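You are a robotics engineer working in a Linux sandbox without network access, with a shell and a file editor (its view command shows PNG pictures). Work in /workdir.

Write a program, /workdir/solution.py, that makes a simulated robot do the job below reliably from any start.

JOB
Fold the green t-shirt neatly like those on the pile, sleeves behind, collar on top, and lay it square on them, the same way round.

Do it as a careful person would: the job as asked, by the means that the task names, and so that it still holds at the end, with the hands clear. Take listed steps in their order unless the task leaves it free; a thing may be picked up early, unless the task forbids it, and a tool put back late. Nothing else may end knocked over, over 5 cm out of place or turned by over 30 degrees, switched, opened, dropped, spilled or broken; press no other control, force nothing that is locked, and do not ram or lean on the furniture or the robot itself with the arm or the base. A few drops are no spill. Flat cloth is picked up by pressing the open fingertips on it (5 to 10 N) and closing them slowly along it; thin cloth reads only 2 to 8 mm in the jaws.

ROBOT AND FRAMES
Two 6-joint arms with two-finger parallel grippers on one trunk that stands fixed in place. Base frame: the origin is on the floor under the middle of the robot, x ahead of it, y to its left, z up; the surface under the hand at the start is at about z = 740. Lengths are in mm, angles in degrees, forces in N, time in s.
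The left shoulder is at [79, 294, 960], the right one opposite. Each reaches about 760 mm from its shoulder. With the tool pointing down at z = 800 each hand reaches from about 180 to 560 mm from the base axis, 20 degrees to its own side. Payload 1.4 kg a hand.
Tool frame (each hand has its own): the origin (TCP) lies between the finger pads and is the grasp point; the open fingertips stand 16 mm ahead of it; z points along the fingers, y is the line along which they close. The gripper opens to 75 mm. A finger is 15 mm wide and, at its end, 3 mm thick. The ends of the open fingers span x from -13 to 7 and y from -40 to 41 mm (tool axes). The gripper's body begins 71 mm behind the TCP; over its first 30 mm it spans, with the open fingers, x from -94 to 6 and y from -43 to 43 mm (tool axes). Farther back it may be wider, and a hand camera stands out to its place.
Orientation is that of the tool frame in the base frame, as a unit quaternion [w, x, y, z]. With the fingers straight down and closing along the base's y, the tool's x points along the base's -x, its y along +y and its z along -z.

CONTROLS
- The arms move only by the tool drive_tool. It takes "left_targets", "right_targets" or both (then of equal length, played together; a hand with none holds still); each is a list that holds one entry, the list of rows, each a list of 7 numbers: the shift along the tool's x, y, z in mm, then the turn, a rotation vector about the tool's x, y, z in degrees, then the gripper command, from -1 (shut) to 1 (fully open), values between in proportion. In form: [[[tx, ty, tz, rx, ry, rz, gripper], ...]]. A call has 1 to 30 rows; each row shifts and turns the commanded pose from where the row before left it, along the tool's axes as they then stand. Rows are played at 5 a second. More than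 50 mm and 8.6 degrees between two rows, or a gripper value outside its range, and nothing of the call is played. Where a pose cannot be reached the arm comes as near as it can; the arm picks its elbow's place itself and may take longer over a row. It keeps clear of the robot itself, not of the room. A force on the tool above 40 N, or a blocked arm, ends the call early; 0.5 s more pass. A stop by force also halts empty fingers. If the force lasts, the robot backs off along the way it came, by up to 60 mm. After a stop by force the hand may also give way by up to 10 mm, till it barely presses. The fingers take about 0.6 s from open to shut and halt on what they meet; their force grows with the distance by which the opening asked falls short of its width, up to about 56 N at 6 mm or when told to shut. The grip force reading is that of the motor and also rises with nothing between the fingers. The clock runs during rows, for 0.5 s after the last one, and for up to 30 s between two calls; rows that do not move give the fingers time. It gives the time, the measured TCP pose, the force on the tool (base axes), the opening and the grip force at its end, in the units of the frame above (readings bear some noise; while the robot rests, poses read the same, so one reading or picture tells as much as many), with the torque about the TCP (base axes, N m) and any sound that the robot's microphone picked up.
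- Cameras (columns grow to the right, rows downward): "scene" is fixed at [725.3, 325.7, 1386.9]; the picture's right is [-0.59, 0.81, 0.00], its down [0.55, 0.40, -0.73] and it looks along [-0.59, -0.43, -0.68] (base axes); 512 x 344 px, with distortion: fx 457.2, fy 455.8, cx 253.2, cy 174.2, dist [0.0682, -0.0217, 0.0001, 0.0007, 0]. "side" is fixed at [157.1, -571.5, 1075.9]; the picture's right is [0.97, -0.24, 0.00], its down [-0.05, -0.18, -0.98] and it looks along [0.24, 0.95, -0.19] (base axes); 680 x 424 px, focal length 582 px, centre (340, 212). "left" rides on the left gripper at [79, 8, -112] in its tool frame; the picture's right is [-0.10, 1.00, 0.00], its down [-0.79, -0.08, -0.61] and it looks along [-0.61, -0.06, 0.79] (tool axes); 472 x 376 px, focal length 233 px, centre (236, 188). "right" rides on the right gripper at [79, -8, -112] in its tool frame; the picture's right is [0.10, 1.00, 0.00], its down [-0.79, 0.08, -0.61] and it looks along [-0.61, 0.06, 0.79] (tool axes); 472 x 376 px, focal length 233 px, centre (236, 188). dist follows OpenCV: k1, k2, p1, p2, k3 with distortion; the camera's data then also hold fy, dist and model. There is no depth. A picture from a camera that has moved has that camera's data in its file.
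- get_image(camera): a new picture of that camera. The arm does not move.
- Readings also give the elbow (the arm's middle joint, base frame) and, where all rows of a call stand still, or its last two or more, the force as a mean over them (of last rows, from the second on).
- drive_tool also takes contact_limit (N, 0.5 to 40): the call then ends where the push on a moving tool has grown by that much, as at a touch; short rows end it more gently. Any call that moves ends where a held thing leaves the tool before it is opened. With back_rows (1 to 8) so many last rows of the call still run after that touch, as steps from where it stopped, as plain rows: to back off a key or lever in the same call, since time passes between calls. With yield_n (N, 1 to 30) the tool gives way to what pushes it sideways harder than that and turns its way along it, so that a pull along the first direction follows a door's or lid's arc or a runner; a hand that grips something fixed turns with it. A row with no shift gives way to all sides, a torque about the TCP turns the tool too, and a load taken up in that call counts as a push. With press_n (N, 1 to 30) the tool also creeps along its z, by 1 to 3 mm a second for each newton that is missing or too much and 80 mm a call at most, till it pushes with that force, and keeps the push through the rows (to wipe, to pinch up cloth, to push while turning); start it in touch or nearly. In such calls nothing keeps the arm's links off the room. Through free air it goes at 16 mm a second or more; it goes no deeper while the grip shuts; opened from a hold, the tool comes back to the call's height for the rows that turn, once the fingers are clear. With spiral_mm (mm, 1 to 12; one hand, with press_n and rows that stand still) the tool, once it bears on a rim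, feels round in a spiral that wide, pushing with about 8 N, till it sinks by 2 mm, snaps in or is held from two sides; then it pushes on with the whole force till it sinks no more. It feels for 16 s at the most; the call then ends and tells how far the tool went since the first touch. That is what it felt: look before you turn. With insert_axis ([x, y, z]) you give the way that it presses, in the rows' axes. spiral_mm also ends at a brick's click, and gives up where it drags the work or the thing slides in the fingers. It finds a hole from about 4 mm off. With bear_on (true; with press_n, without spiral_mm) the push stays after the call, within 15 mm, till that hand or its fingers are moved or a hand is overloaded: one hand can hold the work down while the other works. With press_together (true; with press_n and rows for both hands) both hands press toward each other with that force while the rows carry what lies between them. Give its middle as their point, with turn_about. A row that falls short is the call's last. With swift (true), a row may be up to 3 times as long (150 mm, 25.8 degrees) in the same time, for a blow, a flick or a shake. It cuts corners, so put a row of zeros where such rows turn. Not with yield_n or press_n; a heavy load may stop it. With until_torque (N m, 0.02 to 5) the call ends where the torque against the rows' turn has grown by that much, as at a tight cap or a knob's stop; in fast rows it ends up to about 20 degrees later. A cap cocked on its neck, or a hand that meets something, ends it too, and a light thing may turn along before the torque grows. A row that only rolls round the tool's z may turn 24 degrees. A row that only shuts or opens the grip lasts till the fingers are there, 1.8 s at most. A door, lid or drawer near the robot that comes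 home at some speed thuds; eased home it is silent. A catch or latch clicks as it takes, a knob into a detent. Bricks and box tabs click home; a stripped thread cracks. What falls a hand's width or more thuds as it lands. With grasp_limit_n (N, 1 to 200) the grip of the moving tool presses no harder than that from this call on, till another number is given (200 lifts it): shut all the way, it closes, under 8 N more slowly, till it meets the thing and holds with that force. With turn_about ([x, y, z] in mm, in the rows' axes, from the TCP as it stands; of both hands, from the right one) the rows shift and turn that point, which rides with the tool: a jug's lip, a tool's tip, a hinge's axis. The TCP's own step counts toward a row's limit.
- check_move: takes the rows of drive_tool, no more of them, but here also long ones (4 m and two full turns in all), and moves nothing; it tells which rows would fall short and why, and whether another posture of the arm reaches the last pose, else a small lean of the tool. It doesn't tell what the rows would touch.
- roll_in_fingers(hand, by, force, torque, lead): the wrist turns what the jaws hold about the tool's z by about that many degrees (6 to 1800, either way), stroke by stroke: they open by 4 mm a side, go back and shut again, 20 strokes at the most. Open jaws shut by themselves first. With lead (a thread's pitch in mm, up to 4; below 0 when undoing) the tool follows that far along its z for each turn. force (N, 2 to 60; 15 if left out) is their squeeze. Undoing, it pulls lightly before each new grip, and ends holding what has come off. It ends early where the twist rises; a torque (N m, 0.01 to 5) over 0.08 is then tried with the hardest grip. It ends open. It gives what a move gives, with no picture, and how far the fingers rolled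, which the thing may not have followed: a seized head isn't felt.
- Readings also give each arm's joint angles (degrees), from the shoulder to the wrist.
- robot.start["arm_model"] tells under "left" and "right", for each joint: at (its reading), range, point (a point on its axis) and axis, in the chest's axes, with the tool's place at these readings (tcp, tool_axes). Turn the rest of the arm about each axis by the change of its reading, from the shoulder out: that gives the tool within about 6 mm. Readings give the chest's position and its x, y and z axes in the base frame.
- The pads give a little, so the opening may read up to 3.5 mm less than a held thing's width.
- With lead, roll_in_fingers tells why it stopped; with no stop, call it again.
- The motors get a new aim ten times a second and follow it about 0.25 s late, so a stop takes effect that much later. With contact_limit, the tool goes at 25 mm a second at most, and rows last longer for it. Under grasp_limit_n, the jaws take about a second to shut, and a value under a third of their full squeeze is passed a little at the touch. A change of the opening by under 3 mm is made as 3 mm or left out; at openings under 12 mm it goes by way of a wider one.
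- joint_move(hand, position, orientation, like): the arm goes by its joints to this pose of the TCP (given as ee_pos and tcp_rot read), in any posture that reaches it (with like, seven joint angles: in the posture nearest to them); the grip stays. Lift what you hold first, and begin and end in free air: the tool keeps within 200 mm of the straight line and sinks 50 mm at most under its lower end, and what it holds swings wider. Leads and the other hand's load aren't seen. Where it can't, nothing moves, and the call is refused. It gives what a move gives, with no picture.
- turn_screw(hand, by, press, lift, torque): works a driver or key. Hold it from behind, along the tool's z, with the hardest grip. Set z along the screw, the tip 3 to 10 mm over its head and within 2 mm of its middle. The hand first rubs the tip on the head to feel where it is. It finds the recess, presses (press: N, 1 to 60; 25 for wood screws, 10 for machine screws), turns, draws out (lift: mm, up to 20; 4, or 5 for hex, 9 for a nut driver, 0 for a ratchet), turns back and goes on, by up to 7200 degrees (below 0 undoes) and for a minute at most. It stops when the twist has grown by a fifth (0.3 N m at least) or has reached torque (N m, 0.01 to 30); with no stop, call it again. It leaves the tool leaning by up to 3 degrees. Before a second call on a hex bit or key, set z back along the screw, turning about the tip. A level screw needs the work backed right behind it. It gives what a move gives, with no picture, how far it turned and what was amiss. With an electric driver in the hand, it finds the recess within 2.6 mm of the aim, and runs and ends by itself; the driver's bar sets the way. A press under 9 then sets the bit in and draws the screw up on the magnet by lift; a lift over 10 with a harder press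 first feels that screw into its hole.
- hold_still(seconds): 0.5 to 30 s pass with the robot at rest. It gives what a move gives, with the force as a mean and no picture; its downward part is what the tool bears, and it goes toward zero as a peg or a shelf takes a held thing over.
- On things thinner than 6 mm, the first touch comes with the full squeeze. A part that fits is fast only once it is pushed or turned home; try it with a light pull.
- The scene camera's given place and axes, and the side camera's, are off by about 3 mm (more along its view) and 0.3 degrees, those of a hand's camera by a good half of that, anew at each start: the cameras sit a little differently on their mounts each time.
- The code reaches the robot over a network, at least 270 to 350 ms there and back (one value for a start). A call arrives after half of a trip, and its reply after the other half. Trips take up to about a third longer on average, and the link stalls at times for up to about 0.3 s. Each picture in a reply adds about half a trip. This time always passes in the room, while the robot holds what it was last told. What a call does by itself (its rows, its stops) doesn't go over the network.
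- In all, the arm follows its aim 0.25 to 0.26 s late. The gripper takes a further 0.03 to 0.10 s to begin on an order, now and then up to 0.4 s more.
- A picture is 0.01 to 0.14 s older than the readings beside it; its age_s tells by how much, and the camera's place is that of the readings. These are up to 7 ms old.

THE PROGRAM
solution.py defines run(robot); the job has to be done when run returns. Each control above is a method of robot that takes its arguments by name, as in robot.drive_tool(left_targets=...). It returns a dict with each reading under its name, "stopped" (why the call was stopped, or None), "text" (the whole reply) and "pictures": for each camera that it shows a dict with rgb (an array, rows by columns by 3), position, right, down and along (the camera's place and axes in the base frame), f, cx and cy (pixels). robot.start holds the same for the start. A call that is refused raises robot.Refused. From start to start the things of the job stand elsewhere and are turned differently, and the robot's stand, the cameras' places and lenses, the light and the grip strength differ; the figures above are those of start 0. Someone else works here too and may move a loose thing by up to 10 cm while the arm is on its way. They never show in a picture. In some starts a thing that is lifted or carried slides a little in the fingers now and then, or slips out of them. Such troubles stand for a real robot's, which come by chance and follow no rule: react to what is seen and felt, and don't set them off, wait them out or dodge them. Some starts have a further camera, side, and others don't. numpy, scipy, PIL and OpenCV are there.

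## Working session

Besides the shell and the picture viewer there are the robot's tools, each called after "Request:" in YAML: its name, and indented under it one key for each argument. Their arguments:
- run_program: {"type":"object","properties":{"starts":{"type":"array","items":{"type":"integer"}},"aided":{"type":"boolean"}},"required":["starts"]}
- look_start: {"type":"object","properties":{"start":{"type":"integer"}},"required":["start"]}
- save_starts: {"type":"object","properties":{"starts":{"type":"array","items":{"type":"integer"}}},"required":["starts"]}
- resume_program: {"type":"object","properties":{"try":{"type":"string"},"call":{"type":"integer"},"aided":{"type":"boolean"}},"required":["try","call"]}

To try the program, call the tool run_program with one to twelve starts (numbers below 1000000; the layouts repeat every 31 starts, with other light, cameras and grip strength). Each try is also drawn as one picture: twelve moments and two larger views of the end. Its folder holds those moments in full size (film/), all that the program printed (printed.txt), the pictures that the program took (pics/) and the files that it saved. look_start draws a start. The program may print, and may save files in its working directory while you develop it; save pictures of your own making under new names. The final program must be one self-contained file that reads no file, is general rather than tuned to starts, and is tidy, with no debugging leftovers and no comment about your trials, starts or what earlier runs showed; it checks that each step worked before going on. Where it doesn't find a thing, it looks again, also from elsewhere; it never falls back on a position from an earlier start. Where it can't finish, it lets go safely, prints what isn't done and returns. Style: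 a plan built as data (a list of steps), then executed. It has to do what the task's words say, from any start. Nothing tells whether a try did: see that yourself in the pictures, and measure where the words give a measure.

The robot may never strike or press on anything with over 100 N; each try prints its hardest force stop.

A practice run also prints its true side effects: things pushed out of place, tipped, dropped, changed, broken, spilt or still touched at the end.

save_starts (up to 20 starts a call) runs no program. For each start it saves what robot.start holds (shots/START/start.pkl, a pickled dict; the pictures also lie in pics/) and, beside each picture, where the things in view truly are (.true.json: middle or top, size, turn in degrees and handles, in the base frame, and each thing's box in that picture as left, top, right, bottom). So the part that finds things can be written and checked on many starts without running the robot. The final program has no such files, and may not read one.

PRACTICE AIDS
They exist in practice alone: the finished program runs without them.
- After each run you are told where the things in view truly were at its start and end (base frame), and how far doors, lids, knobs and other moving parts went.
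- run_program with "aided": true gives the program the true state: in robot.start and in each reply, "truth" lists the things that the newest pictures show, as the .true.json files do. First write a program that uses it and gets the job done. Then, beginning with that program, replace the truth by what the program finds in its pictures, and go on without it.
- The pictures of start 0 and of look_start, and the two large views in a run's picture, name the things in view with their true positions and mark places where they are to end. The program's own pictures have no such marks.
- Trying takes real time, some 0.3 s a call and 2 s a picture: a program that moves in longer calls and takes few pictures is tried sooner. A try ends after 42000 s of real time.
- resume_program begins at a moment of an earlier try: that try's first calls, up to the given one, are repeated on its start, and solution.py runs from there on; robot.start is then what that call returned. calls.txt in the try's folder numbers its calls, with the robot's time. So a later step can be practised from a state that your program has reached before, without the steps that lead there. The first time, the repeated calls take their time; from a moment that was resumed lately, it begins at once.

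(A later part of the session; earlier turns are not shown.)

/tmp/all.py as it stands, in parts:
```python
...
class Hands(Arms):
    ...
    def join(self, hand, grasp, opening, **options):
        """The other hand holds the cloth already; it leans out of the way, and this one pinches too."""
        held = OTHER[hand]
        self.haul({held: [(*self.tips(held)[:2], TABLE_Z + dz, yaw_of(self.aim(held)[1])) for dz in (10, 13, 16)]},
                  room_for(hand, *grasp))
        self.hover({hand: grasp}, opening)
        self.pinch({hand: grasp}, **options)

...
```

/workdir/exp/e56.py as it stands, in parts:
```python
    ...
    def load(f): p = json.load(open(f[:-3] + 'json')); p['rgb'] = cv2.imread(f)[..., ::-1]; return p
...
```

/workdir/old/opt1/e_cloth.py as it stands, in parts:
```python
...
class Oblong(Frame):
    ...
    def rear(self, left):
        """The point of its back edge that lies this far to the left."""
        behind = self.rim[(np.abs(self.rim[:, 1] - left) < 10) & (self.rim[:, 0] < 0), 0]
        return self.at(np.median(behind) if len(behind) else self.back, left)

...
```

Request:
run_program:
  starts: [788,789,790,791,792,793,794,795,796,797,798,799]

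```text
start 788: the program ran to its end; ended at 506 s after 357 calls; force stops 0; side effects: none; picture: runs/057_start788/film.png
truly, at the start (base frame, mm): green t-shirt middle [369.0, 40.0, 761.0], its own corners (two of the hem, then the upper outer ends) [[240.0, 108.0, 741.0], [388.0, 55.0, 745.0], [240.0, 30.0, 744.0], [287.0, 202.0, 741.0]], the middle of its top edge [456.0, 121.0, 741.0], 24% lying open
truly, at the end (base frame, mm): green t-shirt middle [475.0, -471.0, 791.0], its own corners (two of the hem, then the upper outer ends) [[602.0, -433.0, 790.0], [629.0, -488.0, 781.0], [488.0, -409.0, 789.0], [542.0, -498.0, 780.0]], the middle of its top edge [650.0, -427.0, 781.0], 29% lying open; folded green t-shirt middle [497.0, -464.0, 769.0], turned -74.0 degrees; folded green t-shirt middle [497.0, -460.0, 749.0], turned -76.0 degrees
The shirt is folded and lies on the pile.

start 789: the program ran to its end; ended at 605 s after 461 calls; force stops 0; side effects: none; picture: runs/057_start789/film.png
truly, at the start (base frame, mm): green t-shirt middle [376.0, 50.0, 761.0], its own corners (two of the hem, then the upper outer ends) [[303.0, 177.0, 741.0], [400.0, 52.0, 745.0], [261.0, 111.0, 744.0], [394.0, 231.0, 741.0]], the middle of its top edge [493.0, 72.0, 741.0], 24% lying open; folded green t-shirt middle [405.0, -431.0, 769.0], turned -106.0 degrees
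truly, at the end (base frame, mm): green t-shirt middle [380.0, -420.0, 792.0], its own corners (two of the hem, then the upper outer ends) [[543.0, -441.0, 781.0], [436.0, -566.0, 785.0], [428.0, -412.0, 795.0], [422.0, -470.0, 781.0]], the middle of its top edge [548.0, -475.0, 781.0], 28% lying open; folded green t-shirt middle [392.0, -420.0, 769.0], turned -107.0 degrees; folded green t-shirt middle [394.0, -409.0, 749.0], turned -110.0 degrees
The shirt is folded and lies on the pile.

start 790: the program ran to its end; ended at 417 s after 302 calls; force stops 0; side effects: none; picture: runs/057_start790/film.png
truly, at the start (base frame, mm): green t-shirt middle [364.0, 48.0, 761.0], its own corners (two of the hem, then the upper outer ends) [[223.0, 83.0, 741.0], [380.0, 66.0, 745.0], [241.0, 7.0, 744.0], [247.0, 186.0, 741.0]], the middle of its top edge [430.0, 147.0, 741.0], 24% lying open; folded green t-shirt middle [477.0, -406.0, 769.0], turned -78.0 degrees; folded green t-shirt middle [479.0, -395.0, 749.0], turned -81.0 degrees
truly, at the end (base frame, mm): green t-shirt middle [465.0, -418.0, 790.0], its own corners (two of the hem, then the upper outer ends) [[603.0, -397.0, 782.0], [620.0, -497.0, 788.0], [487.0, -355.0, 789.0], [533.0, -440.0, 780.0]], the middle of its top edge [638.0, -394.0, 781.0], 28% lying open; folded green t-shirt middle [497.0, -407.0, 769.0], turned -82.0 degrees; folded green t-shirt middle [498.0, -391.0, 749.0], turned -84.0 degrees
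The shirt is folded and lies on the pile.

start 791: the program ran to its end; ended at 494 s after 353 calls; force stops 0; side effects: none; picture: runs/057_start791/film.png
truly, at the start (base frame, mm): green t-shirt middle [411.0, -57.0, 761.0], its own corners (two of the hem, then the upper outer ends) [[284.0, 16.0, 741.0], [431.0, -43.0, 745.0], [281.0, -62.0, 744.0], [336.0, 108.0, 741.0]], the middle of its top edge [501.0, 21.0, 741.0], 24% lying open
truly, at the end (base frame, mm): green t-shirt middle [416.0, -610.0, 792.0], its own corners (two of the hem, then the upper outer ends) [[529.0, -571.0, 782.0], [566.0, -685.0, 796.0], [459.0, -552.0, 794.0], [493.0, -621.0, 780.0]], the middle of its top edge [592.0, -554.0, 781.0], 30% lying open; folded green t-shirt middle [436.0, -598.0, 769.0], turned -69.0 degrees; folded green t-shirt middle [435.0, -600.0, 749.0], turned -71.0 degrees
The shirt is folded and lies on the pile.

start 792: the program ran to its end; ended at 527 s after 375 calls; force stops 0; side effects: none; picture: runs/057_start792/film.png
truly, at the start (base frame, mm): green t-shirt middle [491.0, 13.0, 761.0], its own corners (two of the hem, then the upper outer ends) [[385.0, 113.0, 741.0], [513.0, 22.0, 745.0], [363.0, 38.0, 744.0], [456.0, 191.0, 741.0]], the middle of its top edge [596.0, 67.0, 741.0], 24% lying open
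truly, at the end (base frame, mm): green t-shirt middle [526.0, -427.0, 791.0], its own corners (two of the hem, then the upper outer ends) [[672.0, -346.0, 781.0], [652.0, -475.0, 794.0], [554.0, -387.0, 791.0], [590.0, -459.0, 785.0]], the middle of its top edge [700.0, -397.0, 781.0], 29% lying open; folded green t-shirt middle [539.0, -423.0, 769.0], turned -79.0 degrees; folded green t-shirt middle [541.0, -412.0, 749.0], turned -82.0 degrees
The shirt is folded and lies on the pile.

start 793: the program ran to its end; ended at 448 s after 326 calls; force stops 0; side effects: none; picture: runs/057_start793/film.png
truly, at the start (base frame, mm): green t-shirt middle [439.0, 131.0, 761.0], its own corners (two of the hem, then the upper outer ends) [[311.0, 200.0, 741.0], [459.0, 146.0, 745.0], [310.0, 122.0, 744.0], [359.0, 294.0, 741.0]], the middle of its top edge [527.0, 211.0, 741.0], 24% lying open
truly, at the end (base frame, mm): green t-shirt middle [504.0, -477.0, 791.0], its own corners (two of the hem, then the upper outer ends) [[660.0, -410.0, 781.0], [631.0, -508.0, 781.0], [533.0, -421.0, 792.0], [566.0, -506.0, 780.0]], the middle of its top edge [674.0, -449.0, 782.0], 28% lying open; folded green t-shirt middle [515.0, -470.0, 769.0], turned -81.0 degrees; folded green t-shirt middle [517.0, -459.0, 749.0], turned -84.0 degrees
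The shirt is folded and lies on the pile.

start 794: the program ran to its end; ended at 508 s after 380 calls; force stops 0; side effects: none; picture: runs/057_start794/film.png
truly, at the start (base frame, mm): green t-shirt middle [390.0, 89.0, 761.0], its own corners (two of the hem, then the upper outer ends) [[299.0, 204.0, 741.0], [413.0, 95.0, 745.0], [267.0, 132.0, 744.0], [380.0, 271.0, 741.0]], the middle of its top edge [502.0, 128.0, 741.0], 24% lying open; folded green t-shirt middle [379.0, -349.0, 769.0], turned -88.0 degrees; folded green t-shirt middle [384.0, -344.0, 749.0], turned -90.0 degrees
truly, at the end (base frame, mm): green t-shirt middle [359.0, -355.0, 791.0], its own corners (two of the hem, then the upper outer ends) [[518.0, -302.0, 781.0], [483.0, -437.0, 786.0], [411.0, -321.0, 793.0], [401.0, -374.0, 780.0]], the middle of its top edge [534.0, -343.0, 782.0], 28% lying open; folded green t-shirt middle [380.0, -350.0, 769.0], turned -87.0 degrees; folded green t-shirt middle [383.0, -344.0, 749.0], turned -90.0 degrees
The shirt is folded and lies on the pile.

start 795: the program ran to its end; ended at 498 s after 358 calls; force stops 0; side effects: none; picture: runs/057_start795/film.png
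truly, at the start (base frame, mm): green t-shirt middle [355.0, 62.0, 761.0], its own corners (two of the hem, then the upper outer ends) [[212.0, 91.0, 741.0], [369.0, 81.0, 745.0], [233.0, 16.0, 744.0], [232.0, 195.0, 741.0]], the middle of its top edge [416.0, 163.0, 741.0], 24% lying open
truly, at the end (base frame, mm): green t-shirt middle [429.0, -504.0, 791.0], its own corners (two of the hem, then the upper outer ends) [[587.0, -455.0, 781.0], [553.0, -535.0, 781.0], [465.0, -463.0, 790.0], [486.0, -545.0, 780.0]], the middle of its top edge [607.0, -500.0, 781.0], 27% lying open; folded green t-shirt middle [449.0, -500.0, 769.0], turned -88.0 degrees; folded green t-shirt middle [453.0, -494.0, 749.0], turned -90.0 degrees
The shirt is folded and lies on the pile.

start 796: the program ran to its end; ended at 518 s after 379 calls; force stops 0; side effects: none; picture: runs/057_start796/film.png
truly, at the start (base frame, mm): green t-shirt middle [429.0, -30.0, 761.0], its own corners (two of the hem, then the upper outer ends) [[302.0, 41.0, 741.0], [449.0, -16.0, 745.0], [300.0, -37.0, 744.0], [351.0, 134.0, 741.0]], the middle of its top edge [518.0, 49.0, 741.0], 24% lying open; folded green t-shirt middle [473.0, -454.0, 769.0], turned -94.0 degrees; folded green t-shirt middle [478.0, -455.0, 749.0], turned -96.0 degrees
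truly, at the end (base frame, mm): green t-shirt middle [444.0, -469.0, 791.0], its own corners (two of the hem, then the upper outer ends) [[578.0, -469.0, 782.0], [575.0, -517.0, 781.0], [506.0, -452.0, 798.0], [485.0, -501.0, 780.0]], the middle of its top edge [622.0, -473.0, 781.0], 29% lying open; folded green t-shirt middle [463.0, -465.0, 769.0], turned -91.0 degrees; folded green t-shirt middle [468.0, -461.0, 749.0], turned -94.0 degrees
The shirt is folded and lies on the pile.

start 797: the program ran to its end; ended at 530 s after 377 calls; force stops 0; side effects: none; picture: runs/057_start797/film.png
truly, at the start (base frame, mm): green t-shirt middle [380.0, -19.0, 761.0], its own corners (two of the hem, then the upper outer ends) [[298.0, 101.0, 741.0], [404.0, -16.0, 745.0], [261.0, 32.0, 744.0], [384.0, 162.0, 741.0]], the middle of its top edge [495.0, 11.0, 741.0], 24% lying open; folded green t-shirt middle [431.0, -467.0, 769.0], turned -100.0 degrees; folded green t-shirt middle [435.0, -464.0, 749.0], turned -102.0 degrees
truly, at the end (base frame, mm): green t-shirt middle [391.0, -459.0, 791.0], its own corners (two of the hem, then the upper outer ends) [[534.0, -452.0, 781.0], [526.0, -500.0, 781.0], [430.0, -411.0, 795.0], [440.0, -501.0, 781.0]], the middle of its top edge [572.0, -469.0, 781.0], 28% lying open; folded green t-shirt middle [406.0, -458.0, 769.0], turned -92.0 degrees; folded green t-shirt middle [411.0, -458.0, 749.0], turned -95.0 degrees
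The shirt is folded and lies on the pile.

start 798: the program ran to its end; ended at 500 s after 374 calls; force stops 0; side effects: none; picture: runs/057_start798/film.png
truly, at the start (base frame, mm): green t-shirt middle [493.0, 41.0, 761.0], its own corners (two of the hem, then the upper outer ends) [[364.0, 110.0, 741.0], [513.0, 56.0, 745.0], [364.0, 31.0, 744.0], [412.0, 204.0, 741.0]], the middle of its top edge [581.0, 122.0, 741.0], 24% lying open; folded green t-shirt middle [549.0, -432.0, 769.0], turned -80.0 degrees
truly, at the end (base frame, mm): green t-shirt middle [529.0, -429.0, 791.0], its own corners (two of the hem, then the upper outer ends) [[681.0, -345.0, 781.0], [655.0, -442.0, 789.0], [549.0, -395.0, 798.0], [582.0, -451.0, 787.0]], the middle of its top edge [705.0, -397.0, 781.0], 29% lying open; folded green t-shirt middle [536.0, -429.0, 769.0], turned -79.0 degrees; folded green t-shirt middle [537.0, -419.0, 749.0], turned -82.0 degrees
The shirt is folded and lies on the pile.

start 799: the program ran to its end; ended at 426 s after 326 calls; force stops 0; side effects: none; picture: runs/057_start799/film.png
truly, at the start (base frame, mm): green t-shirt middle [347.0, 154.0, 761.0], its own corners (two of the hem, then the upper outer ends) [[214.0, 213.0, 741.0], [365.0, 170.0, 745.0], [219.0, 135.0, 744.0], [255.0, 311.0, 741.0]], the middle of its top edge [429.0, 240.0, 741.0], 24% lying open
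truly, at the end (base frame, mm): green t-shirt middle [415.0, -394.0, 791.0], its own corners (two of the hem, then the upper outer ends) [[532.0, -444.0, 782.0], [553.0, -536.0, 781.0], [470.0, -371.0, 790.0], [458.0, -419.0, 780.0]], the middle of its top edge [583.0, -440.0, 783.0], 28% lying open; folded green t-shirt middle [441.0, -403.0, 769.0], turned -105.0 degrees; folded green t-shirt middle [443.0, -395.0, 749.0], turned -108.0 degrees
The shirt is folded and lies on the pile.
```

```bash
cd /workdir && (python3 tools/post.py runs/057_start7{88,89,90,91,92,93} & python3 tools/post.py runs/057_start79{4,5,6,7,8,9}; wait) && python3 tools/fin2.py runs/057* && (python3 tools/rear.py runs/057_start7{88,89,90,91,92,93} & python3 tools/rear.py runs/057_start79{4,5,6,7,8,9}; wait) | sort
```

```text
788 L [0, -2, 2, 2, 4] R [6, 12, 6, 0, 2] rear [14, 8, 6] front [8, 4, 1, 6] | home -10 -12 4 size 356x283 pushes 4
789 L [-2, 0, 0, -2, 0] R [2, 12, 10, 8, 6] rear [4, -4, -4] front [16, 10, 5, 4] | home -9 4 -1 size 346x289 pushes 6
790 L [-2, 0, 137, 0, 0] R [16, 18, 12, 4, 0] rear [27, 21, 14] front [-6, -8, -8, -6] | home 8 -5 -1 size 356x293 pushes 2
791 L [-2, -2, 0, 0, 0] R [4, 2, 8, 13, 10] rear [18, 12, 6] front [14, 10, 0, 3] | home -13 7 1 size 361x291 pushes 4
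792 L [-2, -1, 7, 7, 10] R [0, 8, 6, 8, 9] rear [0, -2, -4] front [14, 8, 8, 8] | home 0 -4 1 size 355x289 pushes 3
793 L [0, 139, -2, 2, 5] R [0, 8, 6, 4, 8] rear [-1, -4, -2] front [12, 6, 6, 7] | home -17 -10 6 size 353x284 pushes 3
794 L [-1, -2, 2, 5, 4] R [4, 11, 8, 8, 2] rear [6, 2, 11] front [2, -6, -1, 1] | home -1 -6 1 size 346x288 pushes 3
795 L [-2, -4, 0, 4, 4] R [8, 4, 10, 7, 2] rear [3, 0, 5] front [8, 4, 4, 3] | home -10 -3 4 size 348x283 pushes 4
796 L [0, 0, 0, 2, 4] R [4, 13, 10, 13, 8] rear [14, 6, -2] front [4, 3, 0, 6] | home -9 -18 2 size 345x291 pushes 3
797 L [0, 0, -1, 0, 0] R [8, 12, 8, 4, 3] rear [4, -2, -4] front [12, 10, 13, 15] | home -17 3 10 size 353x278 pushes 3
798 L [0, -2, 9, 9, 13] R [2, 11, 5, 4, 0] rear [-2, -2, -2] front [22, 13, 15, 16] | home -6 4 3 size 360x287 pushes 3
799 L [0, 0, 1, 0, -2] R [0, 4, 2, 2, 0] rear [26, 10, 2] front [-3, -8, -8, 0] | home -11 -1 0 size 344x279 pushes 3
bare [140, 129, 126, 138, 139, 142, 141, 139, 140, 138, 172, 175, 173, 151, 171, 176, 157]
mean [-1, 10, 13, 2, 4, 4, 10, 8, 6, 4, 9, 4, 2, 9, 4, 3, 5]
sd   [1, 39, 38, 3, 4, 4, 4, 3, 4, 4, 10, 7, 6, 8, 7, 7, 6]
057 788 P [466,-210,-3] back [99,99,93] n -18 fr [226,241] OVER [12,10,4] [8,4,0,7] [8,2] text [-85,-4,0]
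057 789 P [428,-179,-7] back [94,91,84] n -14 fr [224,251] OVER [4,-4,-2] [16,10,4,3] [6,4] text [999,999,999]
057 790 P [440,-206,-4] back [92,94,89] n -4 fr [241,238] OVER [30,22,16] [-8,-6,-6,-6] [18,-2] text [-103,-13,2]
057 791 P [442,-211,-11] back [96,99,96] n -12 fr [229,238] OVER [18,12,8] [15,10,0,4] [0,13] text [-82,-3,-1]
057 792 P [530,-209,-15] back [95,90,83] n -10 fr [233,239] OVER [-1,-2,-2] [13,9,10,8] [5,9] text [-74,-5,2]
057 793 P [490,-210,-8] back [93,88,82] n 0 fr [245,250] OVER [-2,-4,-4] [10,8,6,7] [4,6] text [-78,-9,3]
057 794 P [418,-182,-11] back [92,88,77] n -4 fr [231,256] OVER [8,1,12] [2,-5,-1,0] [10,1] text [-89,-9,2]
057 795 P [443,-177,-10] back [97,93,84] n -4 fr [240,247] OVER [5,2,6] [8,4,4,2] [3,2] text [-83,0,2]
057 796 P [459,-204,-11] back [95,92,92] n -24 fr [214,231] OVER [14,4,-3] [6,3,1,5] [9,11] text [-85,-6,1]
057 797 P [438,-217,-10] back [90,89,85] n -18 fr [226,240] OVER [3,-3,-5] [12,10,13,15] [8,2] text [-77,-7,2]
057 798 P [513,-200,-9] back [92,90,86] n -2 fr [243,248] OVER [-1,-4,-5] [22,13,15,17] [2,0] text [-69,-4,2]
057 799 P [447,-219,-9] back [85,90,90] n -6 fr [240,237] OVER [25,8,2] [-3,-8,-6,-2] [0,2] text [-95,0,1]
```

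View /workdir/v/b.png

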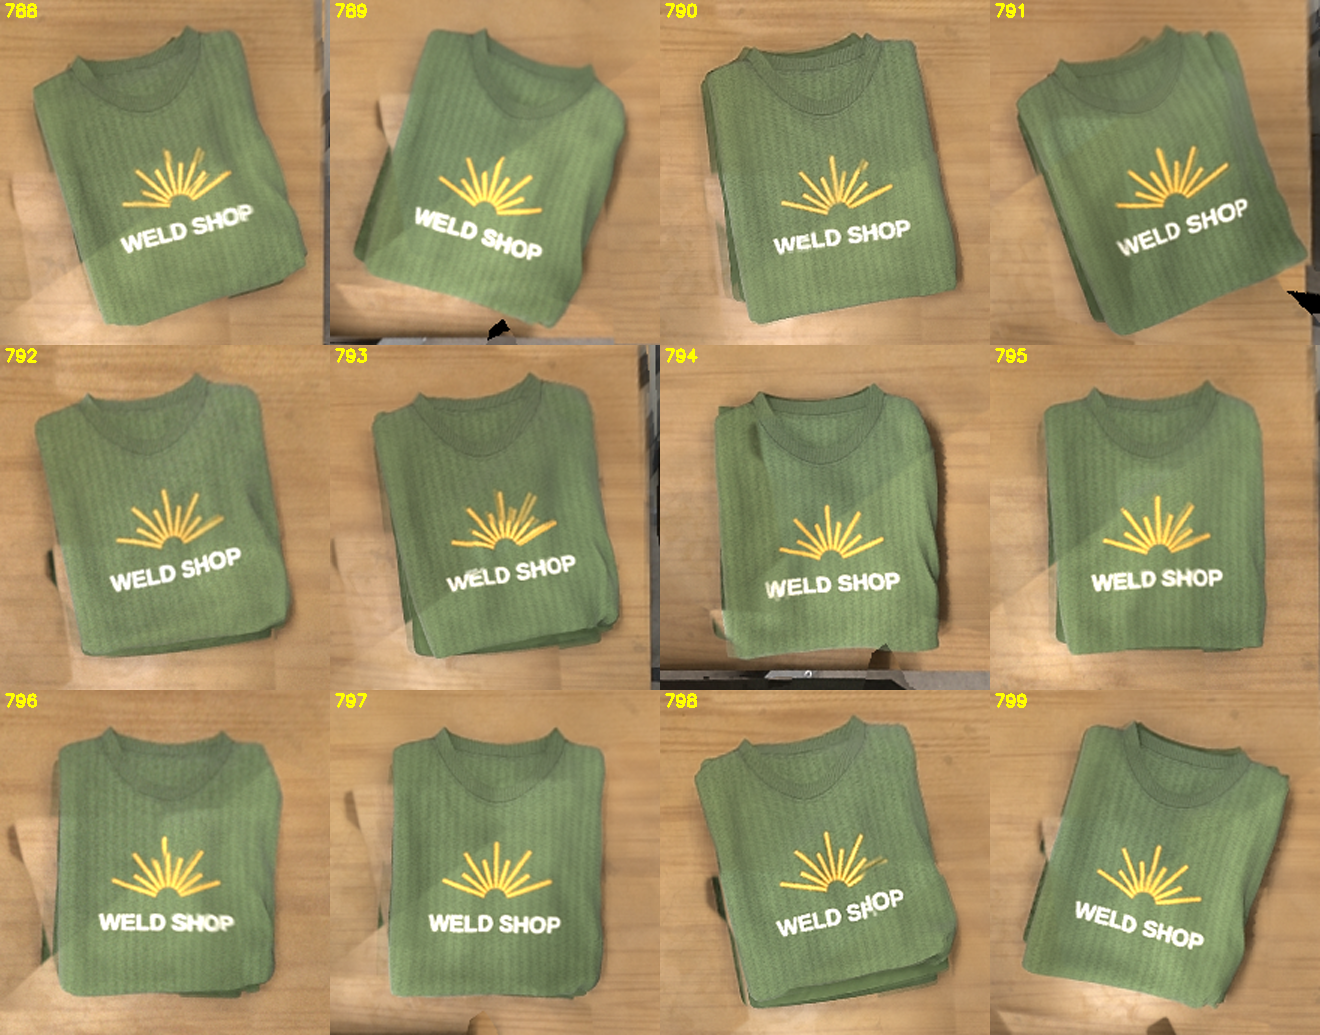

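View /workdir/runs/057_start790/film.png

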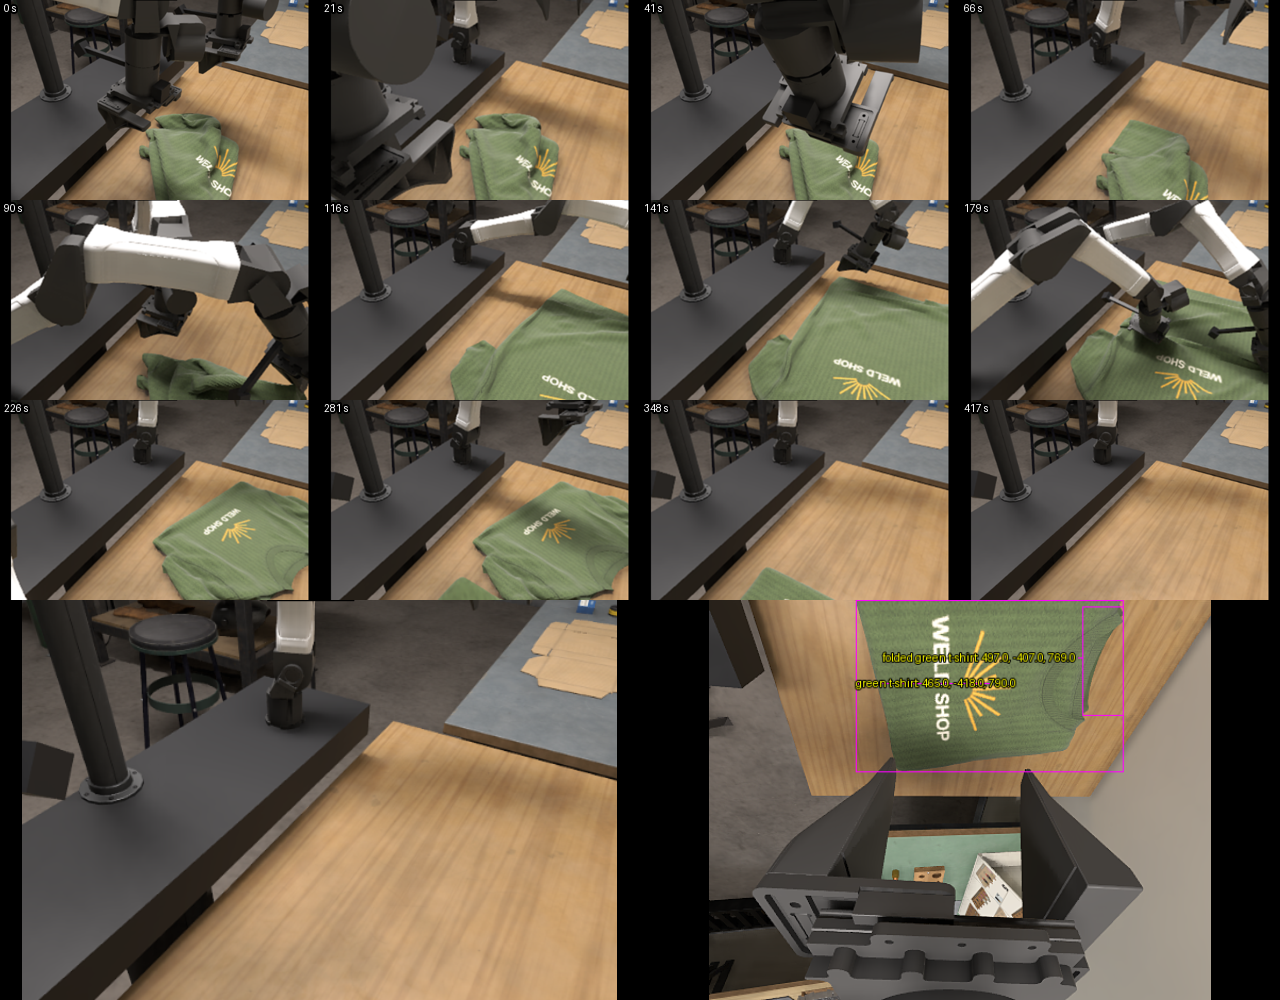

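```bash
cd /workdir && cat > tools/reg.py <<'E'
import glob,pickle,numpy as np,itertools
D=[(f,pickle.load(open(f,'rb'))) for f in sorted(glob.glob('runs/*/rear.pkl'))]
run=np.array([int(f[5:8]) for f,_ in D]); dev=(run<52)*1.
g=lambda k:np.array([r[k] for _,r in D],float)
B,N,O,T,P,H,F=g('back'),g('neck'),g('over'),g('text'),g('pile'),g('half'),g('front')
X0=np.array([np.load(f[:-8]+'rigx.npy') for f,_ in D])
back=np.where(run<57,14,16+(P[:,0]-460)/9)-(B[:,0]+266)/2; lead=np.where(run<57,0,np.clip(8+.5*(B[:,2]-B[:,0])-.3*N,-4,22))
extra=back-14+(B[:,0]+266)/2
feats={'below':B[:,0],'skew':B[:,2]-B[:,0],'bulge':B[:,1]-(B[:,0]+B[:,2])/2,'neck':N,'px':P[:,0],'py':P[:,1],'ph':P[:,2],'half':H,'fr0':F[:,0],'fr1':F[:,1],'fskew':F[:,1]-F[:,0],'lead':lead,'rskew':B[:,1]-B[:,0]}
rigf={'x%d'%i:X0[:,i]/X0[:,i].std() for i in range(X0.shape[1]) if X0[:,i].std()>0}
def fit(y,names):
    ok=np.isfinite(y); A={**feats,**rigf}
    X=np.c_[np.ones(len(y)),dev,np.array([A[n]-A[n].mean() for n in names]).T.reshape(len(y),-1)][ok]; y=y[ok]
    c,*_=np.linalg.lstsq(X,y,rcond=None); r=y-X@c; Hh=np.diag(X@np.linalg.pinv(X)); s=np.sqrt((r**2).sum()/(len(y)-X.shape[1])); se=s*np.sqrt(np.diag(np.linalg.pinv(X.T@X)))
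    return np.sqrt(np.mean((r/(1-Hh))**2)),' '.join('%s %.2f±%.2f'%z for z in zip(['c','dev']+list(names),c,se))
if __name__=='__main__':
  for n,y in [('rearL',O[:,0]-extra),('rearR',O[:,2]-extra),('offset',(O[:,:3].mean(1)-O[:,3:7].mean(1))/2+extra),('text',T[:,0]-extra)]:
    if n.startswith('rear'): y=y+2*extra
    print('==',n,'%.1f'%fit(y,[])[0])
    for k in (1,2,3):
        for l,s in sorted(fit(y,c) for c in itertools.combinations(feats,k))[:3]: print('   %.1f %s'%(l,s))
    for l,s in sorted(fit(y,['skew','lead',c]) for c in rigf)[:3]: print('   R %.1f %s'%(l,s))
E
python3 tools/reg.py
```

```text
== rearL 11.2
   9.5 c 14.01±1.88 dev -2.93±2.97 rskew 1.60±0.39
   9.5 c 13.65±1.90 dev -2.04±3.04 skew 0.90±0.23
   10.5 c 14.33±2.10 dev -3.75±3.32 fr1 -0.70±0.29
   9.3 c 14.06±1.82 dev -3.06±2.88 py -0.16±0.09 rskew 1.48±0.38
   9.4 c 13.41±1.88 dev -1.44±3.02 skew 1.01±0.24 half 1.84±1.25
   9.5 c 13.90±1.88 dev -2.66±2.99 half 1.18±1.22 rskew 1.68±0.40
   9.3 c 14.23±1.93 dev -3.49±3.26 skew 1.12±0.24 half 2.07±1.24 lead -0.61±0.40
   9.3 c 13.93±1.81 dev -2.74±2.87 py -0.18±0.09 half 1.44±1.18 rskew 1.56±0.39
   9.3 c 13.67±1.78 dev -2.08±2.87 below 0.81±0.35 skew 1.26±0.25 half 2.51±1.22
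   R 9.0 c 14.41±1.86 dev -3.94±3.14 skew 0.99±0.22 lead -0.62±0.39 x11 -3.21±1.38
   R 9.1 c 14.27±1.86 dev -3.60±3.14 skew 1.02±0.22 lead -0.32±0.40 x27 3.36±1.43
   R 9.2 c 13.78±1.91 dev -2.36±3.28 skew 0.84±0.24 lead -0.36±0.40 x20 3.06±1.50
== rearR 6.0
   5.3 c 5.02±1.05 dev -12.09±1.67 bulge 1.82±0.51
   5.5 c 4.57±1.09 dev -10.97±1.72 half 2.07±0.69
   5.7 c 4.54±1.13 dev -10.90±1.79 rskew 0.56±0.23
   4.9 c 4.31±0.95 dev -10.32±1.51 half 2.51±0.61 rskew 0.73±0.20
   4.9 c 4.86±0.97 dev -11.69±1.54 bulge 1.59±0.48 half 1.72±0.62
   5.1 c 5.09±1.00 dev -12.27±1.59 bulge 2.00±0.50 px 0.07±0.03
   4.4 c 4.31±0.86 dev -10.33±1.36 px 0.08±0.03 half 2.80±0.56 rskew 0.81±0.18
   4.5 c 4.92±0.88 dev -11.85±1.41 bulge 1.78±0.44 px 0.08±0.03 half 1.91±0.57
   4.6 c 4.51±0.90 dev -10.82±1.44 below 0.40±0.17 half 2.75±0.59 rskew 0.89±0.20
   R 5.6 c 4.52±1.15 dev -10.85±1.97 skew 0.08±0.14 lead -0.19±0.24 x20 2.54±0.90
   R 5.7 c 5.03±1.15 dev -12.12±1.94 skew 0.21±0.14 lead -0.29±0.24 x4 -2.26±0.85
   R 5.7 c 5.06±1.16 dev -12.19±1.96 skew 0.21±0.14 lead -0.43±0.25 x14 2.17±0.87
== offset 6.5
   6.0 c 2.44±1.18 dev 4.59±1.87 rskew 0.75±0.25
   6.1 c 2.32±1.22 dev 4.90±1.95 skew 0.38±0.15
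   6.3 c 2.59±1.25 dev 4.22±1.98 fr1 -0.35±0.17
   5.6 c 2.28±1.11 dev 4.99±1.77 half 1.74±0.72 rskew 0.86±0.24
   5.7 c 2.06±1.13 dev 5.55±1.82 skew 0.50±0.14 half 2.03±0.75
   5.8 c 2.47±1.13 dev 4.52±1.79 px 0.07±0.03 rskew 0.81±0.24
   5.2 c 2.29±1.01 dev 4.98±1.61 px 0.09±0.03 half 2.07±0.67 rskew 0.95±0.22
   5.3 c 2.06±1.05 dev 5.56±1.69 skew 0.53±0.13 px 0.08±0.03 half 2.34±0.71
   5.5 c 2.30±1.06 dev 4.94±1.68 py -0.11±0.05 half 1.90±0.69 rskew 0.79±0.23
   R 5.7 c 2.15±1.19 dev 5.32±2.04 skew 0.29±0.15 lead -0.10±0.25 x20 2.55±0.94
   R 5.9 c 2.44±1.20 dev 4.61±2.03 skew 0.40±0.14 lead -0.18±0.25 x5 2.22±0.89
   R 5.9 c 2.83±1.20 dev 3.61±2.04 skew 0.42±0.14 lead -0.27±0.25 x17 -2.16±0.89
== text 7.3
   6.8 c -85.72±1.35 dev 0.54±2.11 half -2.48±0.85
   7.0 c -85.55±1.40 dev 0.32±2.19 rskew -0.68±0.29
   7.2 c -85.52±1.43 dev 0.10±2.26 below 0.50±0.25
   5.9 c -85.11±1.18 dev -0.92±1.87 skew -0.53±0.14 half -3.34±0.77
   6.0 c -85.37±1.18 dev -0.27±1.85 half -2.99±0.75 rskew -0.87±0.24
   6.5 c -85.61±1.29 dev 0.42±2.02 py 0.13±0.06 half -2.69±0.82
   5.9 c -85.31±1.14 dev -0.30±1.79 py 0.10±0.06 half -3.12±0.73 rskew -0.80±0.24
   5.9 c -85.10±1.16 dev -0.85±1.84 skew -0.47±0.15 py 0.08±0.06 half -3.39±0.76
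   6.0 c -85.33±1.18 dev -0.42±1.90 skew -0.51±0.14 neck 0.16±0.13 half -3.44±0.77
   R 6.5 c -84.81±1.34 dev -1.52±2.27 skew -0.17±0.16 lead -0.15±0.28 x20 -3.46±1.04
   R 6.8 c -85.57±1.38 dev 0.69±2.31 skew -0.36±0.16 lead 0.12±0.29 x17 2.90±1.04
   R 7.0 c -85.15±1.42 dev -0.49±2.38 skew -0.34±0.17 lead -0.01±0.30 x5 -2.49±1.05
```

```bash
cd /workdir && cat > /tmp/r2.py <<'E'
import sys; sys.path.insert(0,'tools'); from reg import *
for n,y in [('rearL',O[:,0]+extra),('rearM',O[:,1]+extra),('rearR',O[:,2]+extra),('frontL',O[:,3]-extra),('peakL',O[:,4]-extra),('peakR',O[:,5]-extra),('frontR',O[:,6]-extra),('Rrear',O[:,7]),('Rfront',O[:,8]),('texth',T[:,2])]:
    print(n,'%.1f %s'%fit(y,['skew','half','neck','px','lead','below']))
S=B[:,2]-B[:,0]; print(H.round(1)); print((H+S/4.6).round(1), (H+S/4.6).mean())
O2=O[:,:7]+dev[:,None]*np.array([6,9,11,15,15,16,14])
for name,e2,l2,dA in [('057',2+(P[:,0]-460)/9,np.clip(8+.5*S-.3*N,-4,22),0*N),('new',2+(P[:,0]-460)/10+2.2*(H+S/4.6+23),8+0*N,-.1*N+.4*S+2),('new2',2+(P[:,0]-460)/10+2.2*(H+S/4.6+23),8+0*N,-.2*N+.4*S+1)]:
    sh=e2[:,None]+(l2-lead)[:,None]*np.array([.6,.45,.3,.6,.5,.35,.3])+dA[:,None]*np.array([.85,.47,.08,.88,.7,.2,.05])-extra[:,None]
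    R=O2+sh*[-1,-1,-1,1,1,1,1]-(run<57)[:,None]*2
    print(name,R.mean(0).round(),R.std(0).round(1),np.sort(R.max(1))[::-1][:10].round())
E
python3 /tmp/r2.py
```

```text
rearL 9.4 c 14.83±1.84 dev -4.99±3.21 skew 1.25±0.24 half 2.96±1.21 neck -0.40±0.20 px 0.06±0.05 lead -0.58±0.42 below 0.56±0.37
rearM 6.5 c 6.67±1.29 dev -9.97±2.25 skew 0.82±0.17 half 2.89±0.84 neck -0.21±0.14 px 0.09±0.04 lead -0.23±0.30 below 0.46±0.26
rearR 5.1 c 4.85±0.99 dev -11.67±1.73 skew 0.46±0.13 half 3.21±0.65 neck -0.06±0.11 px 0.07±0.03 lead -0.35±0.23 below 0.25±0.20
frontL 8.6 c 5.98±1.67 dev -17.03±2.90 skew -0.51±0.22 half -2.96±1.09 neck 0.18±0.18 px -0.10±0.05 lead 0.58±0.38 below 0.46±0.34
peakL 7.6 c 0.85±1.52 dev -16.78±2.65 skew -0.30±0.20 half -1.87±1.00 neck 0.09±0.17 px -0.08±0.04 lead 0.54±0.35 below 0.32±0.31
peakR 6.0 c 4.16±1.21 dev -19.23±2.10 skew -0.39±0.16 half -2.71±0.79 neck -0.02±0.13 px -0.11±0.03 lead -0.19±0.28 below 0.15±0.24
frontR 7.2 c 2.49±1.41 dev -13.94±2.45 skew -0.24±0.19 half -1.64±0.92 neck 0.05±0.16 px -0.10±0.04 lead 0.16±0.32 below -0.16±0.28
Rrear 5.1 c 7.40±1.00 dev -0.87±1.74 skew 0.35±0.13 half 2.18±0.65 neck -0.12±0.11 px 0.01±0.03 lead -0.49±0.23 below -0.12±0.20
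Rfront 6.7 c 2.67±1.31 dev -1.67±2.27 skew 0.12±0.17 half -0.13±0.86 neck -0.12±0.14 px 0.02±0.04 lead 0.16±0.30 below -0.14±0.26
texth 1.7 c 2.43±0.33 dev 0.13±0.57 skew -0.06±0.04 half -0.02±0.22 neck -0.08±0.04 px -0.00±0.01 lead -0.20±0.08 below -0.09±0.07
[-20.5 -19.8 -22.  -21.5 -20.5 -21.3 -21.  -20.7 -22.8 -21.7 -21.7 -20.4
 -20.6 -19.9 -23.  -21.3 -21.4 -21.8 -20.8 -20.8 -22.8 -20.3 -19.7 -23.2
 -21.3 -20.6 -21.1 -22.5 -19.2 -20.1 -17.4 -21.6 -21.  -20.7 -19.8 -18.3
 -21.7 -22.3 -22.6 -22.2]
[-24.6 -22.  -22.9 -25.4 -23.5 -24.1 -24.  -22.2 -23.  -21.3 -23.4 -21.9
 -23.6 -22.7 -22.8 -23.  -24.7 -24.4 -21.7 -24.3 -24.3 -17.7 -21.7 -23.9
 -23.9 -23.5 -22.  -22.8 -20.5 -22.3 -18.1 -21.6 -23.7 -23.1 -23.1 -21.1
 -22.4 -23.4 -23.9 -21.1] -22.745585650997395
057 [ 9.  1. -0.  9.  3.  5.  5.] [9.7 7.1 5.9 8.  7.  6.3 6.1] [39. 31. 30. 25. 24. 23. 22. 22. 21. 21.]
new [ 8. -0. -1. 10.  4.  6.  5.] [8.4 5.8 4.6 7.4 7.1 5.4 6.1] [35. 28. 24. 21. 21. 21. 20. 19. 19. 19.]
new2 [ 8. -0. -1. 10.  4.  6.  5.] [8.2 5.7 4.6 7.4 7.1 5.4 6.1] [35. 29. 23. 20. 20. 20. 20. 20. 19. 19.]
```

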